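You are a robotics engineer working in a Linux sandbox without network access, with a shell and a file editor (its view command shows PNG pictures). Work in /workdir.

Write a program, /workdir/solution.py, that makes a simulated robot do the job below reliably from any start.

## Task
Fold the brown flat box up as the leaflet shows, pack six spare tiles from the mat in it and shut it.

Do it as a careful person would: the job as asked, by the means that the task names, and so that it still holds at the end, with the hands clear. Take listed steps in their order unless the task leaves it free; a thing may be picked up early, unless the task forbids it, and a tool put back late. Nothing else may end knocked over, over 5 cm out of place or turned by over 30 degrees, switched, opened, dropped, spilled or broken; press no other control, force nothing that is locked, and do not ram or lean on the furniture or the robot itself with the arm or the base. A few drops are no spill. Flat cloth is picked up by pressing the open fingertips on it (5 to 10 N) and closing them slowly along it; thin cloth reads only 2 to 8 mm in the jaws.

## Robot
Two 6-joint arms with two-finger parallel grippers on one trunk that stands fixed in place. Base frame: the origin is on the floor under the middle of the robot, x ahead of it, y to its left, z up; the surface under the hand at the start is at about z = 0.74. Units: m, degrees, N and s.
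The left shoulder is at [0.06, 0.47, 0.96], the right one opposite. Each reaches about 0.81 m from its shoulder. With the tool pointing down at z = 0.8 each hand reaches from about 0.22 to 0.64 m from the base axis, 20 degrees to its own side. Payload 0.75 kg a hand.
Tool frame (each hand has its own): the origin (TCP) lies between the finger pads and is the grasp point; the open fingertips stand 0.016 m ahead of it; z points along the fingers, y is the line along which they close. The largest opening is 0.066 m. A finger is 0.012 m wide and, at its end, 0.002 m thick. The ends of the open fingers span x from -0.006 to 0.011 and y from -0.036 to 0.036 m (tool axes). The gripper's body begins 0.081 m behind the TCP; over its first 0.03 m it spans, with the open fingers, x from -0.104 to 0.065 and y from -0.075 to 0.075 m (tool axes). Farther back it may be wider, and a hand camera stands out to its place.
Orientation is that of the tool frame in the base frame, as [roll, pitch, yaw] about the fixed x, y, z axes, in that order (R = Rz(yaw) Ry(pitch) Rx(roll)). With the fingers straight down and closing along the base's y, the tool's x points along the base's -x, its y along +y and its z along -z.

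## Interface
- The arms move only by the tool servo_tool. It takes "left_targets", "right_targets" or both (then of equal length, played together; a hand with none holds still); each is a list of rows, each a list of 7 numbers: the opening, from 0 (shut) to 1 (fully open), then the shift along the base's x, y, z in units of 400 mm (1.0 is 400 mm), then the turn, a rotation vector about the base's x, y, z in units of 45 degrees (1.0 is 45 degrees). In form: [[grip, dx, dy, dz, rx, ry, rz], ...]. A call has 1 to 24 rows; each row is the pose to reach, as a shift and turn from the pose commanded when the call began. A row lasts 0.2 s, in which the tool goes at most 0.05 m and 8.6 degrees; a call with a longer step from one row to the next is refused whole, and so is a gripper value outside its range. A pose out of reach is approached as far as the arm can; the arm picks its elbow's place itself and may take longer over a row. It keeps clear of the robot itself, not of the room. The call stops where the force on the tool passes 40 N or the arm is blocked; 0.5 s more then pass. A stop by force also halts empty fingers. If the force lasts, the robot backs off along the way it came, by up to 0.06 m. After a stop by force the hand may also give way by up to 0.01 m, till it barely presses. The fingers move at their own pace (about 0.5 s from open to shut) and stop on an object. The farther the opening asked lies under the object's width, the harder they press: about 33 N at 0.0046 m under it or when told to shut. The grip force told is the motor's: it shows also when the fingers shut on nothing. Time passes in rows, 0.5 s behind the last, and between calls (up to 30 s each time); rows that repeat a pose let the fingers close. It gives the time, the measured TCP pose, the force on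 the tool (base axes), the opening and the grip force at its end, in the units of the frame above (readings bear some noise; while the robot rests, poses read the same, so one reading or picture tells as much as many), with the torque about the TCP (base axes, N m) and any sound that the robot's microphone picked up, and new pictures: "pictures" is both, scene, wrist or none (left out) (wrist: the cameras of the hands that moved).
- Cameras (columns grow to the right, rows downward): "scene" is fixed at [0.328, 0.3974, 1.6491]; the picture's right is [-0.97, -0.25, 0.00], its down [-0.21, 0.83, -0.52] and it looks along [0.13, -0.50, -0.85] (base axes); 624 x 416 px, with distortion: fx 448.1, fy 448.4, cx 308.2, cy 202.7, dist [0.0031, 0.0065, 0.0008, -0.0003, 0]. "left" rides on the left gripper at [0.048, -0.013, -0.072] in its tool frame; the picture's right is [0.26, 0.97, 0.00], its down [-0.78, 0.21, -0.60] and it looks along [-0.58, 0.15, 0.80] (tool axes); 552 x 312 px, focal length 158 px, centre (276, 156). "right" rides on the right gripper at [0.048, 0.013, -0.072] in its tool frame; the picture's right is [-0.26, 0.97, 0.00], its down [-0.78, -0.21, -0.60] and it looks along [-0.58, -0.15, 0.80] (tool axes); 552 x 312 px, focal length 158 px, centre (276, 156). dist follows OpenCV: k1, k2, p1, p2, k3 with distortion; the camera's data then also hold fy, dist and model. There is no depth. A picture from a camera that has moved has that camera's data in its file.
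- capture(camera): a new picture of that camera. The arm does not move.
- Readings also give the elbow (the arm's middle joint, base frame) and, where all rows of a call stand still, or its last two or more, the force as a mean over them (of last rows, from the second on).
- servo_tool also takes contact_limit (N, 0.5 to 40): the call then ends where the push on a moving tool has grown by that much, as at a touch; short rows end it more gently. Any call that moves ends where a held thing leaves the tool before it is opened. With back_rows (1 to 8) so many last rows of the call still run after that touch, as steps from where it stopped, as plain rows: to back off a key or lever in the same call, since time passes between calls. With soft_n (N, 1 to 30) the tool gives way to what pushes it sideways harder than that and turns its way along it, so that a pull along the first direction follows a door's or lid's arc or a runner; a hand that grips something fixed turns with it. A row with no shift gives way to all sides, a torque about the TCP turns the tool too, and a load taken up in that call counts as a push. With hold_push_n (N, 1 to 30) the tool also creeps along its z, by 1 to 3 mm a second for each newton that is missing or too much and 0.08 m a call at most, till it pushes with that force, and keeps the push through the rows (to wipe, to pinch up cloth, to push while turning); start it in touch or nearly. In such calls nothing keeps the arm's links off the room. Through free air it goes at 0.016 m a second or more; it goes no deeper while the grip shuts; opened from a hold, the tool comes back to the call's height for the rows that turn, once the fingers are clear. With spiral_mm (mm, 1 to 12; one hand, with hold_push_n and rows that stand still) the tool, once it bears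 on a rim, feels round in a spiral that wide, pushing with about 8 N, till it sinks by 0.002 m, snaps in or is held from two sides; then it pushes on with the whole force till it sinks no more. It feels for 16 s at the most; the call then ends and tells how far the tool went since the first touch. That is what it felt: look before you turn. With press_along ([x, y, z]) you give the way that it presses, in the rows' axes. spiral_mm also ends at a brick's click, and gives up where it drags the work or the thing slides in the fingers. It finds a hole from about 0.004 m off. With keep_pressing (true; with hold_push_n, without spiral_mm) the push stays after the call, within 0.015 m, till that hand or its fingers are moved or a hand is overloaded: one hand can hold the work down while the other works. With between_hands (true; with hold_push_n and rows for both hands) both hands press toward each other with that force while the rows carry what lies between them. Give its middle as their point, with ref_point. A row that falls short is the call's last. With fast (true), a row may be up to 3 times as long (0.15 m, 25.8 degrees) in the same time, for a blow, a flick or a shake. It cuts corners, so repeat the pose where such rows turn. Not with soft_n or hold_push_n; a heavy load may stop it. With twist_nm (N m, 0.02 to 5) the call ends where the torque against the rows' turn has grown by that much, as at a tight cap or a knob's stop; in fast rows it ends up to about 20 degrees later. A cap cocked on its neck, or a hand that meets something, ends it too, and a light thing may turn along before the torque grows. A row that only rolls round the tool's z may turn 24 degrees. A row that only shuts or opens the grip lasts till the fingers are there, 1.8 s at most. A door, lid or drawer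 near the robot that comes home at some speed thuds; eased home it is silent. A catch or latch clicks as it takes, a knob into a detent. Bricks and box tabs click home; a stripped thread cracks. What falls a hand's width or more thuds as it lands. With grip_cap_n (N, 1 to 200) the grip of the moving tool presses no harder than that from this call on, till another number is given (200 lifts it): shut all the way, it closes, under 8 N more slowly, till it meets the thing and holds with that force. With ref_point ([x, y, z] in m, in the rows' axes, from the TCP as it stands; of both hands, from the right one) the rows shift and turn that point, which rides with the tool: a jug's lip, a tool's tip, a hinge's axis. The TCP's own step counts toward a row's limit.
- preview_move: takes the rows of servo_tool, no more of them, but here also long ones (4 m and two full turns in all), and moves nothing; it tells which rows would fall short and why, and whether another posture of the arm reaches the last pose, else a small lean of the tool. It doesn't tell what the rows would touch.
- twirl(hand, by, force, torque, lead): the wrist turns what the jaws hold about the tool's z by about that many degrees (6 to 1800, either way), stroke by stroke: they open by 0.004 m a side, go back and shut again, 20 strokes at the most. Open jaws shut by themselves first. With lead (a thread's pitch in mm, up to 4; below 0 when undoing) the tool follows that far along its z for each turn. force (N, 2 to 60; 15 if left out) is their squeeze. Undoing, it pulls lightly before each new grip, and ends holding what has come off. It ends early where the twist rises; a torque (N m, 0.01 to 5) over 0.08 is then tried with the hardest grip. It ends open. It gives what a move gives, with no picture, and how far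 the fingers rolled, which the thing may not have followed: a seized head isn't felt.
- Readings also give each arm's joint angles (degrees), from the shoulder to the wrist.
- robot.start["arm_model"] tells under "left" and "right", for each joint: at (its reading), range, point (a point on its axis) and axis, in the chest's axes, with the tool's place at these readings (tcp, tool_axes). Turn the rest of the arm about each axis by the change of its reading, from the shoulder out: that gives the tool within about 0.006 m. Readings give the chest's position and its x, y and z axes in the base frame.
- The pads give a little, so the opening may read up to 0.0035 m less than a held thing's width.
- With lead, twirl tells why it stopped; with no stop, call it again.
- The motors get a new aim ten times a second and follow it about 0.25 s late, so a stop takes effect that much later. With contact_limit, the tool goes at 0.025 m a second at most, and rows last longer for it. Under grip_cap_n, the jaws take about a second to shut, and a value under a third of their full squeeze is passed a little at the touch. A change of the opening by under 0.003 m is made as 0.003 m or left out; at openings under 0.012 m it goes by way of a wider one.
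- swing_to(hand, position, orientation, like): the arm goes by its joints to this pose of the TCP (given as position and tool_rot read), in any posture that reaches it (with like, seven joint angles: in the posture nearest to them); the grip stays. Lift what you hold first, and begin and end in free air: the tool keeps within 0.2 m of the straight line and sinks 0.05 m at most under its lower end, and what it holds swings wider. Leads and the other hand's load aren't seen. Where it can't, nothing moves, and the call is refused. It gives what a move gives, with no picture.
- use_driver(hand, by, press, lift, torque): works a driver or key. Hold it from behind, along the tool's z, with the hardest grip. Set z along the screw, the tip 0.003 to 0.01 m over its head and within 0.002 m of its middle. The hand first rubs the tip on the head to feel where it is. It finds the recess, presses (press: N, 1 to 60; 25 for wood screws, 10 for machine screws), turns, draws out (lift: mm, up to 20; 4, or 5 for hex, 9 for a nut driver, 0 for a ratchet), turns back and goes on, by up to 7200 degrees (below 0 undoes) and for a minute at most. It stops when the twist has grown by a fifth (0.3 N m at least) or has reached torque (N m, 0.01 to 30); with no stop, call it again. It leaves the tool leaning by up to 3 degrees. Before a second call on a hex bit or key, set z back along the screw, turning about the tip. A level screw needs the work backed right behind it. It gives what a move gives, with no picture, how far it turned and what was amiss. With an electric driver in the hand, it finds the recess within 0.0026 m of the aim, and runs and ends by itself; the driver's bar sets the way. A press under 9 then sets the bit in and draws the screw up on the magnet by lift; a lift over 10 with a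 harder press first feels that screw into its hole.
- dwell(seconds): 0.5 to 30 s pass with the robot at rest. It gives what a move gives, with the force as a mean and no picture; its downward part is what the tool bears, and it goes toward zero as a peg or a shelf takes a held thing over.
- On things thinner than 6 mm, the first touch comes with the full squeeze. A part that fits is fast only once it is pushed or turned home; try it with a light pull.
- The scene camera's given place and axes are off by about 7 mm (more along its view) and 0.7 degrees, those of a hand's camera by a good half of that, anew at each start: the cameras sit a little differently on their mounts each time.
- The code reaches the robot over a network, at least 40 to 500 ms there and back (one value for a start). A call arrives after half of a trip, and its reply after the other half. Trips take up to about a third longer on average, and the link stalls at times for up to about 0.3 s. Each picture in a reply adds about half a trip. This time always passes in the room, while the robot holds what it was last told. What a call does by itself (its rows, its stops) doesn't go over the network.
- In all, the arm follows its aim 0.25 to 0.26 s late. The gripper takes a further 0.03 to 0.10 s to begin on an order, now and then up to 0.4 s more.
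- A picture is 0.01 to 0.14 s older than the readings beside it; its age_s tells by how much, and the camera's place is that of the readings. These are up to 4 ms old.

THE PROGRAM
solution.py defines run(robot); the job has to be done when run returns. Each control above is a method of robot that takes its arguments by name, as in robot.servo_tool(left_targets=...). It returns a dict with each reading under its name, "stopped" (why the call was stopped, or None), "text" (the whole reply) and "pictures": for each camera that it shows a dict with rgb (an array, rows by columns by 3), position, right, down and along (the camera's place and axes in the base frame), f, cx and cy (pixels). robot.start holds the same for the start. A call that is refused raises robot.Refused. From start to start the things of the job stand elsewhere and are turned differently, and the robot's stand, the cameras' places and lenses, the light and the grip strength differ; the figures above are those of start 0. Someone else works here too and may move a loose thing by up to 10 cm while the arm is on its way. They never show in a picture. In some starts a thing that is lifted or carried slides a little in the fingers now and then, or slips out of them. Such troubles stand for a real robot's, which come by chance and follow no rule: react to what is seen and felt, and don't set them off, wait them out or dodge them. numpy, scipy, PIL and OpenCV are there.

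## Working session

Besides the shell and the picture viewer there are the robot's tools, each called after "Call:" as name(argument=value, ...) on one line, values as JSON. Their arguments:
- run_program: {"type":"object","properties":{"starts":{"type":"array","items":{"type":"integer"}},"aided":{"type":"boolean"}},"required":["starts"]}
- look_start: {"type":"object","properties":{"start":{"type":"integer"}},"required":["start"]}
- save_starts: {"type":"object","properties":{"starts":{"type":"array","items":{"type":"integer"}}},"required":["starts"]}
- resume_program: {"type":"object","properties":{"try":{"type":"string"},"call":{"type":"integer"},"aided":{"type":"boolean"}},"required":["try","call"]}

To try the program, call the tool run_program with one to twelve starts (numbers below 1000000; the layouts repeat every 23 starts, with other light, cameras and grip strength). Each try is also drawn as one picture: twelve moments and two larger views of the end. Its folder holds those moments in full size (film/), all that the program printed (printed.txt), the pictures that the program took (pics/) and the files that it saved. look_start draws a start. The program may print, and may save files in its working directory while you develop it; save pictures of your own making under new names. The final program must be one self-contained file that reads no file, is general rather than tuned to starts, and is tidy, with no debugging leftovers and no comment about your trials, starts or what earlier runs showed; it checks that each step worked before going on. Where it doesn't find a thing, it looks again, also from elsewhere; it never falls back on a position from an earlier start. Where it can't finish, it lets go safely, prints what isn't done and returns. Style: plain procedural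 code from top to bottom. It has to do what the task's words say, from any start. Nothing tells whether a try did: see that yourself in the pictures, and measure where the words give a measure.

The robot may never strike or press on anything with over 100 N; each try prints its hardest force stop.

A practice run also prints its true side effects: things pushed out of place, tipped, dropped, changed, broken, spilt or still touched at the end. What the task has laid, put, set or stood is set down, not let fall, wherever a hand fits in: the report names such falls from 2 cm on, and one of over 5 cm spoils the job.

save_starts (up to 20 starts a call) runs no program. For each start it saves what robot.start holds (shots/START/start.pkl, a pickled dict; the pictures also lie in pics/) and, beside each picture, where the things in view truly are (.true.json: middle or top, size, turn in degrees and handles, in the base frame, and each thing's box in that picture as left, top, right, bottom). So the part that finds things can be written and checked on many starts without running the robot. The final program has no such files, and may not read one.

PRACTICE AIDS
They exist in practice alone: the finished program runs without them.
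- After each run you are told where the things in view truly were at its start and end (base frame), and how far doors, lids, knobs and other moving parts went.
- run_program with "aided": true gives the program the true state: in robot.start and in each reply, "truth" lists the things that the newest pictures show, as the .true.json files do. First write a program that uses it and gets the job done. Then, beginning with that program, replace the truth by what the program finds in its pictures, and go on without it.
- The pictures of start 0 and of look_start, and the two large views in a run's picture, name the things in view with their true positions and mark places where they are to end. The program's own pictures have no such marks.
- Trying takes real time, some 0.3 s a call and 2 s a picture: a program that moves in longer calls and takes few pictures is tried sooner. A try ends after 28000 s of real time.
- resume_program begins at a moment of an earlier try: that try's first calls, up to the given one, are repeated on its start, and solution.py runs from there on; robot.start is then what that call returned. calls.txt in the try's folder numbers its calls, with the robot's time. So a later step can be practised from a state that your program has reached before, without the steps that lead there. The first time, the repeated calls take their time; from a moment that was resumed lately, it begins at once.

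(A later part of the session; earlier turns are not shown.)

```bash
cd /workdir; ls src; grep -n "def crease_flap\|def flap_angle\|def measure" src/*; sed -n '/^def crease_flap/,/^def crease_ears/p' solution.py | head -120
```

```text
a_vis.py
b_rig.py
c_job.py
d_tiles.py
dev.py
e_lid.py
f_run.py
src/c_job.py:92:def measure(rig, hand, hinges, angles, likely, **folds):
src/c_job.py:344:def crease_flap(rig, hinges, length, wanted, slack, clamp=14):
def crease_flap(rig, hinges, length, wanted, slack, clamp=14):
    """With one fingertip inside a hinge and the other at the flap's edge, levers the flap up, stroke by stroke,
    till the jaws can shut on it and fold it so far over that it comes to rest at the wanted angle."""
    name, stance, aim = hinges[0], lever_stance(rig, hinges[0]), wanted
    pose = lambda inset, z, axis=90: hinge_frame(rig, name) @ across(-inset, z, axis, stance[0], FULL_GAP)
    angles = range(0, wanted + 26, 11)
    travel(rig, 'right', pose(12, 70), FULL_GAP)
    inspect(rig, 'right')
    angle = bend_of(rig, hinges) and measure(rig, 'right', hinges, angles, bend_of(rig, hinges) - 6)
    for _ in range(8):
        if angle > wanted - slack:
            return
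        reach = aim / KEPT + ELASTIC * len(hinges)
        last_inset = max(24, (length * np.sin(np.radians(reach - STEEP)) + 3) / np.sin(np.radians(STEEP)))
        inset = min(last_inset, FULL_GAP - 5 - length * np.cos(np.radians(angle)))
        axis = level_axis(inset + length) if angle < 8 else 89
        go(rig, 'right', pose(inset, 55, axis), FULL_GAP)
        place(rig, 'right', pose(inset, 20, axis))
        inspect(rig, 'right', 1, 0.5)
        place(rig, 'right', pose(inset, 7, axis))
        tool = SimpleNamespace(hinge=hinge_frame(rig, name), stance=stance, inset=inset)
        believe(rig, name, max(angle_of(rig, name), 10), UNKNOWN)
        try:
            take_edge(rig, tool, axis, inset + length * np.cos(np.radians(angle)))
            if angle < 14:
                axis = break_crease(rig, tool, axis, clamp)
            least = float(jaw_gap(inset, length, STEEP, reach)) - 3 if reach < STEEP else 0
            leave_edge(rig, tool, fold_over(rig, tool, axis, least))
        except Unfinished:
            go(rig, 'right', moved(true_pose(rig, 'right'), [0, 0, 8]),
               min(FULL_GAP, rig.arms['right'].gap + 12), rest=2)
            go(rig, 'right', pose(inset, 12), FULL_GAP, pace=(6, 4))
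        go(rig, 'right', pose(inset, 55))
        angle = measure(rig, 'right', hinges, angles, min(angle + 14, wanted - 8))
        if angle < 8:
            clamp += 2
        if inset == last_inset and angle > min(60, wanted - 14):
            aim += 0.6 * (wanted - angle)
    raise Unfinished('the %s would not take a crease' % name)


def at_ear(name, roll, z, flip):
    """The hand on an ear that is rolled in this far, in the box's frame."""
    sx, sy = (1 if name[-1] == 'R' else -1), (1 if name[0] == 'b' else -1)
    hinge = frame([sx * 101.5, sy * 70.7, z], turn([0, 0, sx * sy * roll]))
    return hinge @ tool_pose([0, sy * 39, 0], [0, 0, -1], [flip, 0, 0])


def crease_ear(rig, name):
    """Pinches an ear from above near its end and rolls it in so far that it comes to rest square to its side."""
    pose, top = lambda roll, z, flip: box_pose(rig) @ at_ear(name, roll, z, flip), 163
    look_again = lambda likely: measure(rig, 'right', [name], range(0, 90, 14), likely, **{PANELS[name][0]: 2})
    if unsure(rig, name):
        travel(rig, 'right', pose(45, 75, 1), FULL_GAP)
        look_again(0)
    for _ in range(3):
        if angle_of(rig, name) > 78:
            return
        flip = easiest(rig, 'right', CAMERA_SIDE, lambda f: [pose(roll, 25, f) for roll in np.linspace(0, top, 5)])
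        start = max(0, angle_of(rig, name))
        travel(rig, 'right', pose(start, 70, flip), 50)
        inspect(rig, 'right')
        place(rig, 'right', pose(start, 25, flip))
        believe(rig, name, 84, UNKNOWN)
        glide(rig, {'right': [(pose(start, 25, flip), gap) for gap in (30, 15, 0)]}, rest=2, grip_cap_n=25)
        glide(rig, {'right': [(pose(roll, 25, flip), 0) for roll in np.linspace(start, top, 12)[1:]]},
              pace=(10, 7), rest=1)
        held = pinching(rig, 'right')
        release = (145, 0), (125, 0), (105, 0), (88, 0), (88, 25), (88, 50)
        glide(rig, {'right': [(pose(roll, 25, flip), gap) for roll, gap in release]}, pace=(10, 7), rest=1)
        go(rig, 'right', pose(88, 75, flip))
        look_again(80 if held else start)
    raise Unfinished('an ear would not take a crease')


def crease_ears(rig, side, x):
```

```bash
cd /workdir; cat final.py | head -60; cat mk.sh
```

```text
"""Builds the final solution.py from src/ (dev only)."""
import ast,glob,io,re,tokenize,builtins,symtable,sys
W=120
src=''.join(open(f).read() for f in sorted(glob.glob('src/[a-f]_*.py')))
src=''.join(l for l in src.splitlines(True) if '#dev' not in l)
src=re.sub(r'\n{4,}','\n\n\n',src).rstrip()+'\n'
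plain=src
COST={',':0,'for':-3,'if':-1,'else':1,'or':1,'and':2,'|':3,'&':3,'+':4,'-':4,'<':4,'>':4,'*':8,'/':8,'@':8}
def breaks(src):
    """per line: (column, cost, column of the open bracket's content or None, line of that bracket)"""
    out={}; stack=[]; prev=None; lam=[]
    T=[t for t in tokenize.generate_tokens(io.StringIO(src).readline) if t.type not in (tokenize.NL,tokenize.COMMENT)]
    for t in T:
        if stack and prev.end[0]==t.start[0] and t.start[1]>prev.end[1]:
            c=None
            if prev.string==',' and t.string not in ')]}': c=0
            elif t.string in COST and t.string!=',' and (prev.type in (tokenize.NAME,tokenize.NUMBER,tokenize.STRING) or prev.string in ')]}') and prev.string not in ('in','if','else','and','or','not','return'): c=COST[t.string]
            if c is not None and not (stack[-1][2] and prev.string==','): out.setdefault(t.start[0],[]).append((t.start[1],c+7*len(stack)+(25 if stack[-1][3] else 0),stack[-1][:2]))
        if t.type==tokenize.OP and t.string in '([{': stack.append([t.start[0],t.end[1],False,t.string=='[' and (prev.type==tokenize.NAME and prev.string not in ('in','return','else','c_','r_') or prev.string in ')]') and prev.end==t.start])
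        elif t.type==tokenize.OP and t.string in ')]}': stack.pop()
        elif stack and t.string in ('for','lambda'): stack[-1][2]=True
        elif stack and t.string in ('in',':'): stack[-1][2]=False
        prev=t
    return out
def layouts(line,no,cands,lines):
    import itertools
    best=None; base=len(line)-len(line.lstrip())
    for k in (1,2,3):
        for combo in itertools.combinations(cands,k):
            parts=[]; shifts=[(0,0)]; start=0; indent=None; ok=True; cost=14*k
            for col,c,(bl,bc) in combo:
                parts.append((' '*indent if indent is not None else '')+line[start:col].rstrip())
                indent=bc+([s for at,s in shifts if at<bc] or [0])[-1] if bl==no else bc
                shifts.append((col,indent-col)); start=col; cost+=c+max(0,indent-60)*.3
            parts.append(' '*indent+line[start:])
            if max(map(len,parts))>W: continue
            cost+=sum(max(0,14-len(p.strip())) for p in parts)*.4+(W-len(parts[0]))*.02
            if best is None or cost<best[0]: best=cost,parts
    return best
def parenthesized(src,no):
    for s in ast.walk(ast.parse(src)):
        v=getattr(s,'test',None) if isinstance(s,(ast.If,ast.While)) else s.value if isinstance(s,(ast.Assign,ast.Return,ast.AugAssign)) else None
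        if isinstance(v,ast.Lambda): v=v.body
        if v is not None and v.lineno==v.end_lineno==no and isinstance(v,(ast.BinOp,ast.BoolOp,ast.IfExp,ast.Compare,ast.Tuple)):
            L=src.split('\n'); l=L[no-1]; L[no-1]=l[:v.col_offset]+'('+l[v.col_offset:v.end_col_offset]+')'+l[v.end_col_offset:]
            return '\n'.join(L)
def untupled(src,no):
    for s in ast.walk(ast.parse(src)):
        if isinstance(s,ast.Assign) and s.lineno==s.end_lineno==no and isinstance(s.targets[0],ast.Tuple) and isinstance(s.value,ast.Tuple) and len(s.targets[0].elts)==len(s.value.elts):
            names=[{ast.unparse(n) for n in ast.walk(t) if isinstance(n,(ast.Name,ast.Attribute)) and isinstance(n.ctx,ast.Store)} for t in s.targets[0].elts]
            used=[{ast.unparse(n) for n in ast.walk(v) if isinstance(n,(ast.Name,ast.Attribute))} for v in s.value.elts]
            if any(names[i]&used[j] for j in range(len(used)) for i in range(j)): continue
            L=src.split('\n'); L[no-1:no]=[' '*s.col_offset+ast.get_source_segment(src,t)+' = '+ast.get_source_segment(src,v) for t,v in zip(s.targets[0].elts,s.value.elts)]
            return '\n'.join(L)
for no in range(src.count('\n'),0,-1):
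    if len(src.split('\n')[no-1])>W: src=untupled(src,no) or src
import textwrap
def redoc(m):
    text=m.group(0)
    if max(map(len,text.split('\n')))<=W: return text
cd /workdir; cat src/[a-z]_*.py src/dev.py ${1:-exp.py} > solution.py; python3 -c "import solution"
```

```bash
cd /workdir; sed -n 1,175p src/c_job.py
```

```text
# ---------------------------------------------------------------- poses and looks
CAMERA_SIDE = (1, -1)
HOOK = ('rim', 'inner')
WORK = (412, -210, 207)
FRONT_WORK = (388, -205, 210)
ROLL_WORK = (384, -202, 203)


def tool_pose(point, z, y, at=TIP):
    """The hand's pose with its point at on this point, its fingers along z and closing along y."""
    z = unit(z)
    y = unit(np.asarray(y, float) - z * (z @ y))
    R = np.c_[np.cross(y, z), y, z]
    return frame(np.asarray(point, float) - R @ at, R)


def hinge_frame(rig, name):
    """Origin on the middle of the hinge, x along the flap as it lies flat, z up from the panel that carries it."""
    parent, at, axis, _ = PANELS[name]
    out = np.array([-axis[1], axis[0], 0.0])
    return box_pose(rig) @ panel_frames(fold_angles(rig))[parent] @ frame([*at, 0], np.c_[out, np.cross([0, 0, 1], out), [0, 0, 1]])


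def across(x, z, axis, flip, gap=0, y=0, skew=0):
    """A hand that closes across a hinge, in the hinge's frame: inner fingertip at x, y, z; at axis 90 upright, over 90 leaning inward."""
    a = np.radians(axis)
    closing = flip * np.array([-np.sin(a), 0, np.cos(a)])
    return tool_pose([x, y, z], turn(closing * flip * skew) @ [-np.cos(a), 0, -np.sin(a)], closing, TIP + [0, flip * gap / 2, 0])


def fingertip(rig, hand, side=0):
    return apply(true_pose(rig, hand), TIP + [0, side * rig.arms[hand].gap / 2, 0])


def angle_of(rig, name):
    return rig.state[SLOT[name]]


def inspect(rig, hand, shift=3, twist=1.5, guesses=({},), least=0.5, tested=(), **folds):
    """Looks at the box, which may have moved by about this much, with a hand's camera."""
    for name, spread in folds.items():
        doubt(rig, name, spread)
    for scale in (1, 3):
        doubt(rig, 'box', [scale * shift, scale * shift, 0, 0, 0, scale * twist])
        trials = best_of(rig, guesses, {hand: look(rig, hand)}, least, tested)
        if trials:
            return trials
    raise Unfinished('the box was lost from sight')


def shared(hinges, angle):
    return {name: angle / len(hinges) for name in hinges}


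def bend_of(rig, hinges):
    return sum(angle_of(rig, name) for name in hinges)


def vantage(rig, hand, hinges, angles, tried):
    """A pose near the hand's present one from which its camera tells best at which of these angles a flap stands."""
    arm, now = rig.arms[hand], aimed_pose(rig, hand)
    picture, clear = arm.view
    shapes = [[panel_frames({**fold_angles(rig), **shared(hinges, angle + more)}) for more in (0, 6)] for angle in angles]
    places = [(frames, *piece_places(frames), piece_places(further)[0]) for frames, further in shapes]

    def worth(T):
        view, values = np.linalg.inv(T @ rig.mounts[hand]) @ box_pose(rig), []
        eye, pixels = np.linalg.inv(view)[:3, 3], lambda points: np.clip(project(picture, apply(view, points)), -99, 999)
        for frames, middle, way, up, further in places:
            at = pixels(middle)
            seen = sample(clear, at) * ~hidden(middle, eye, frames)
            along, shift = pixels(middle + way) - at, pixels(further) - at
            swept = np.abs(along[:, 0] * shift[:, 1] - along[:, 1] * shift[:, 0])
            telling = np.minimum(swept / (np.linalg.norm(along, axis=1) + 1e-9), 2.5)
            slant = ((eye - middle) * up).sum(1) / np.linalg.norm(eye - middle, axis=1)
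            contrast = np.where(slant < -0.15, 1.5, np.where(slant < 0.15, 0.6, 1))
            values.append((seen * telling * contrast).sum() + 0.1 * min(seen.sum(), 90))
        return min(values) + np.mean(values)

    steps, low = range(-105, 106, 35), TABLE + 68 - apply(now, TIP)[2]
    poses = [moved(now, [x, y, low + z]) for x in steps for y in steps for z in (0, 40)]
    for T in sorted(poses, key=worth, reverse=True):
        q, miss = inverse(arm, T, arm.aim)
        untried = all(np.linalg.norm(T[:3, 3] - U[:3, 3]) > 60 for U in tried)
        if miss < 1 and untried and crowding(rig, hand, [q], FULL_GAP) < 30 and strain(arm, [T], q) < 0.6:
            return T
    return now


def measure(rig, hand, hinges, angles, likely, **folds):
    """Finds near which of these angles a flap stands, looking from other places till one angle stands out.
    An angle under the likely one needs more evidence."""
    guesses = [{name: (part, 5) for name, part in shared(hinges, angle).items()} for angle in angles]
    grid, tried = np.arange(-3.0, max(angles) + 20), []
    votes = -np.clip((likely - grid) / 4, 0, 7)
    for _ in range(3):
        tried.append(vantage(rig, hand, hinges, angles, tried))
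        travel(rig, hand, tried[-1], FULL_GAP)
        trials = inspect(rig, hand, 4, 2.5, guesses, tested=hinges, **folds)
        merits = np.array([merit - ((grid - sum(state[SLOT[name]] for name in hinges)) / 4) ** 2 for merit, state, _ in trials])
        votes = votes + np.maximum(merits.max(0), max(merit for merit, *_ in trials) - 5)
        best = votes.argmax()
        _, rig.state, rig.cov = trials[merits[:, best].argmax()]
        if votes[best] - votes[np.abs(grid - grid[best]) > 12].max() > 4:
            break
    if abs(bend_of(rig, hinges) - grid[best]) > 6:
        for name, part in shared(hinges, grid[best]).items():
            believe(rig, name, part, 4)
    note(rig, hand, 'measured %s %.0f (%d looks)' % (hinges[0], bend_of(rig, hinges), len(tried)))  #dev
    return bend_of(rig, hinges)


def park(rig, hand):
    travel(rig, hand, frame([370, 260, 1000] if hand == 'left' else [300, -400, 950], DOWN), FULL_GAP)


def find_box(rig, reach, twist):
    """Searches this far around where the box was, and this far turned: with the scene camera, then from above with a hand's."""
    middle, yaws = rig.state[SLOT['box'][:2]].copy(), rig.state[SLOT['box'][5]] + np.arange(-twist, twist, 3.0)
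    scene = look(rig, 'scene')
    spots = likely_spots(rig, 'scene', scene, middle, reach, yaws) + [rig.state[SLOT['box']][[0, 1, 5]]]
    for x, y in (spots[0][:2], (420, -100), (420, -280), (340, -180)):
        travel(rig, 'right', frame([np.clip(x, 320, 450), np.clip(y, -330, -90), 960], DOWN), FULL_GAP)
        above = look(rig, 'right')
        guesses = [{'box': ([x, y, TABLE, 0, 0, yaw], [14, 14, 0.3, 0.03, 0.03, 2.5]), **shape}
                   for x, y, yaw in spots + likely_spots(rig, 'right', above, middle, reach, yaws) for shape in rig.shapes]
        if best_of(rig, guesses, {'right': above, 'scene': scene}):
            return inspect(rig, 'right')
    raise Unfinished('the box is not in sight')


def place(rig, hand, T, gap=None):
    go(rig, hand, T, gap)
    settle(rig, hand, T)


def insist(rig, goals, extra, within=2.5, rounds=6):
    """Under a light load, commands the hands beyond their goals, each (pose, opening), till the tips are there."""
    for _ in range(rounds):
        glide(rig, {hand: [(moved(T, extra[hand]), gap)] for hand, (T, gap) in goals.items()}, pace=(5, 4))
        misses = {hand: apply(T, TIP) - fingertip(rig, hand) for hand, (T, _) in goals.items()}
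        print('   miss', {k: v@box_pose(rig)[:3,:3] for k,v in misses.items()}, {k: v@box_pose(rig)[:3,:3] for k,v in extra.items()})  #dev
        if max(np.linalg.norm(miss) for miss in misses.values()) < within:
            return
        for hand, miss in misses.items():
            extra[hand] = np.clip(extra[hand] + miss, -22, 22)


def lead(rig, hand, keys, extra=(0, 0, 0)):
    """Takes the fingertips through keys against a light load. Returns how far the command lies beyond them."""
    extra = {hand: np.array(extra, float)}
    for key in keys:
        insist(rig, {hand: key}, extra, 3.2, 3)
        look2(rig, ['right']); note(rig, hand, 'lean')  #dev
    return extra[hand]


def easiest(rig, hand, options, path):
    """The option whose path suits the arm best; of the easy ones, the first."""
    return min(options, key=lambda option: max(0.3, strain(rig.arms[hand], path(option))))


# ---------------------------------------------------------------- sliding the box
def carry_along(rig, before, after):
    """The box has gone along with a hand."""
    B = after @ np.linalg.inv(before) @ box_pose(rig)
    slot = SLOT['box']
    rig.state[slot[:2]] = B[:2, 3]
    rig.state[slot[5]] += rotvec(after[:3, :3] @ before[:3, :3].T)[2]


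def flat_pose(spot):
    return frame([spot[0], spot[1], TABLE], turn([0, 0, spot[2]]))
```

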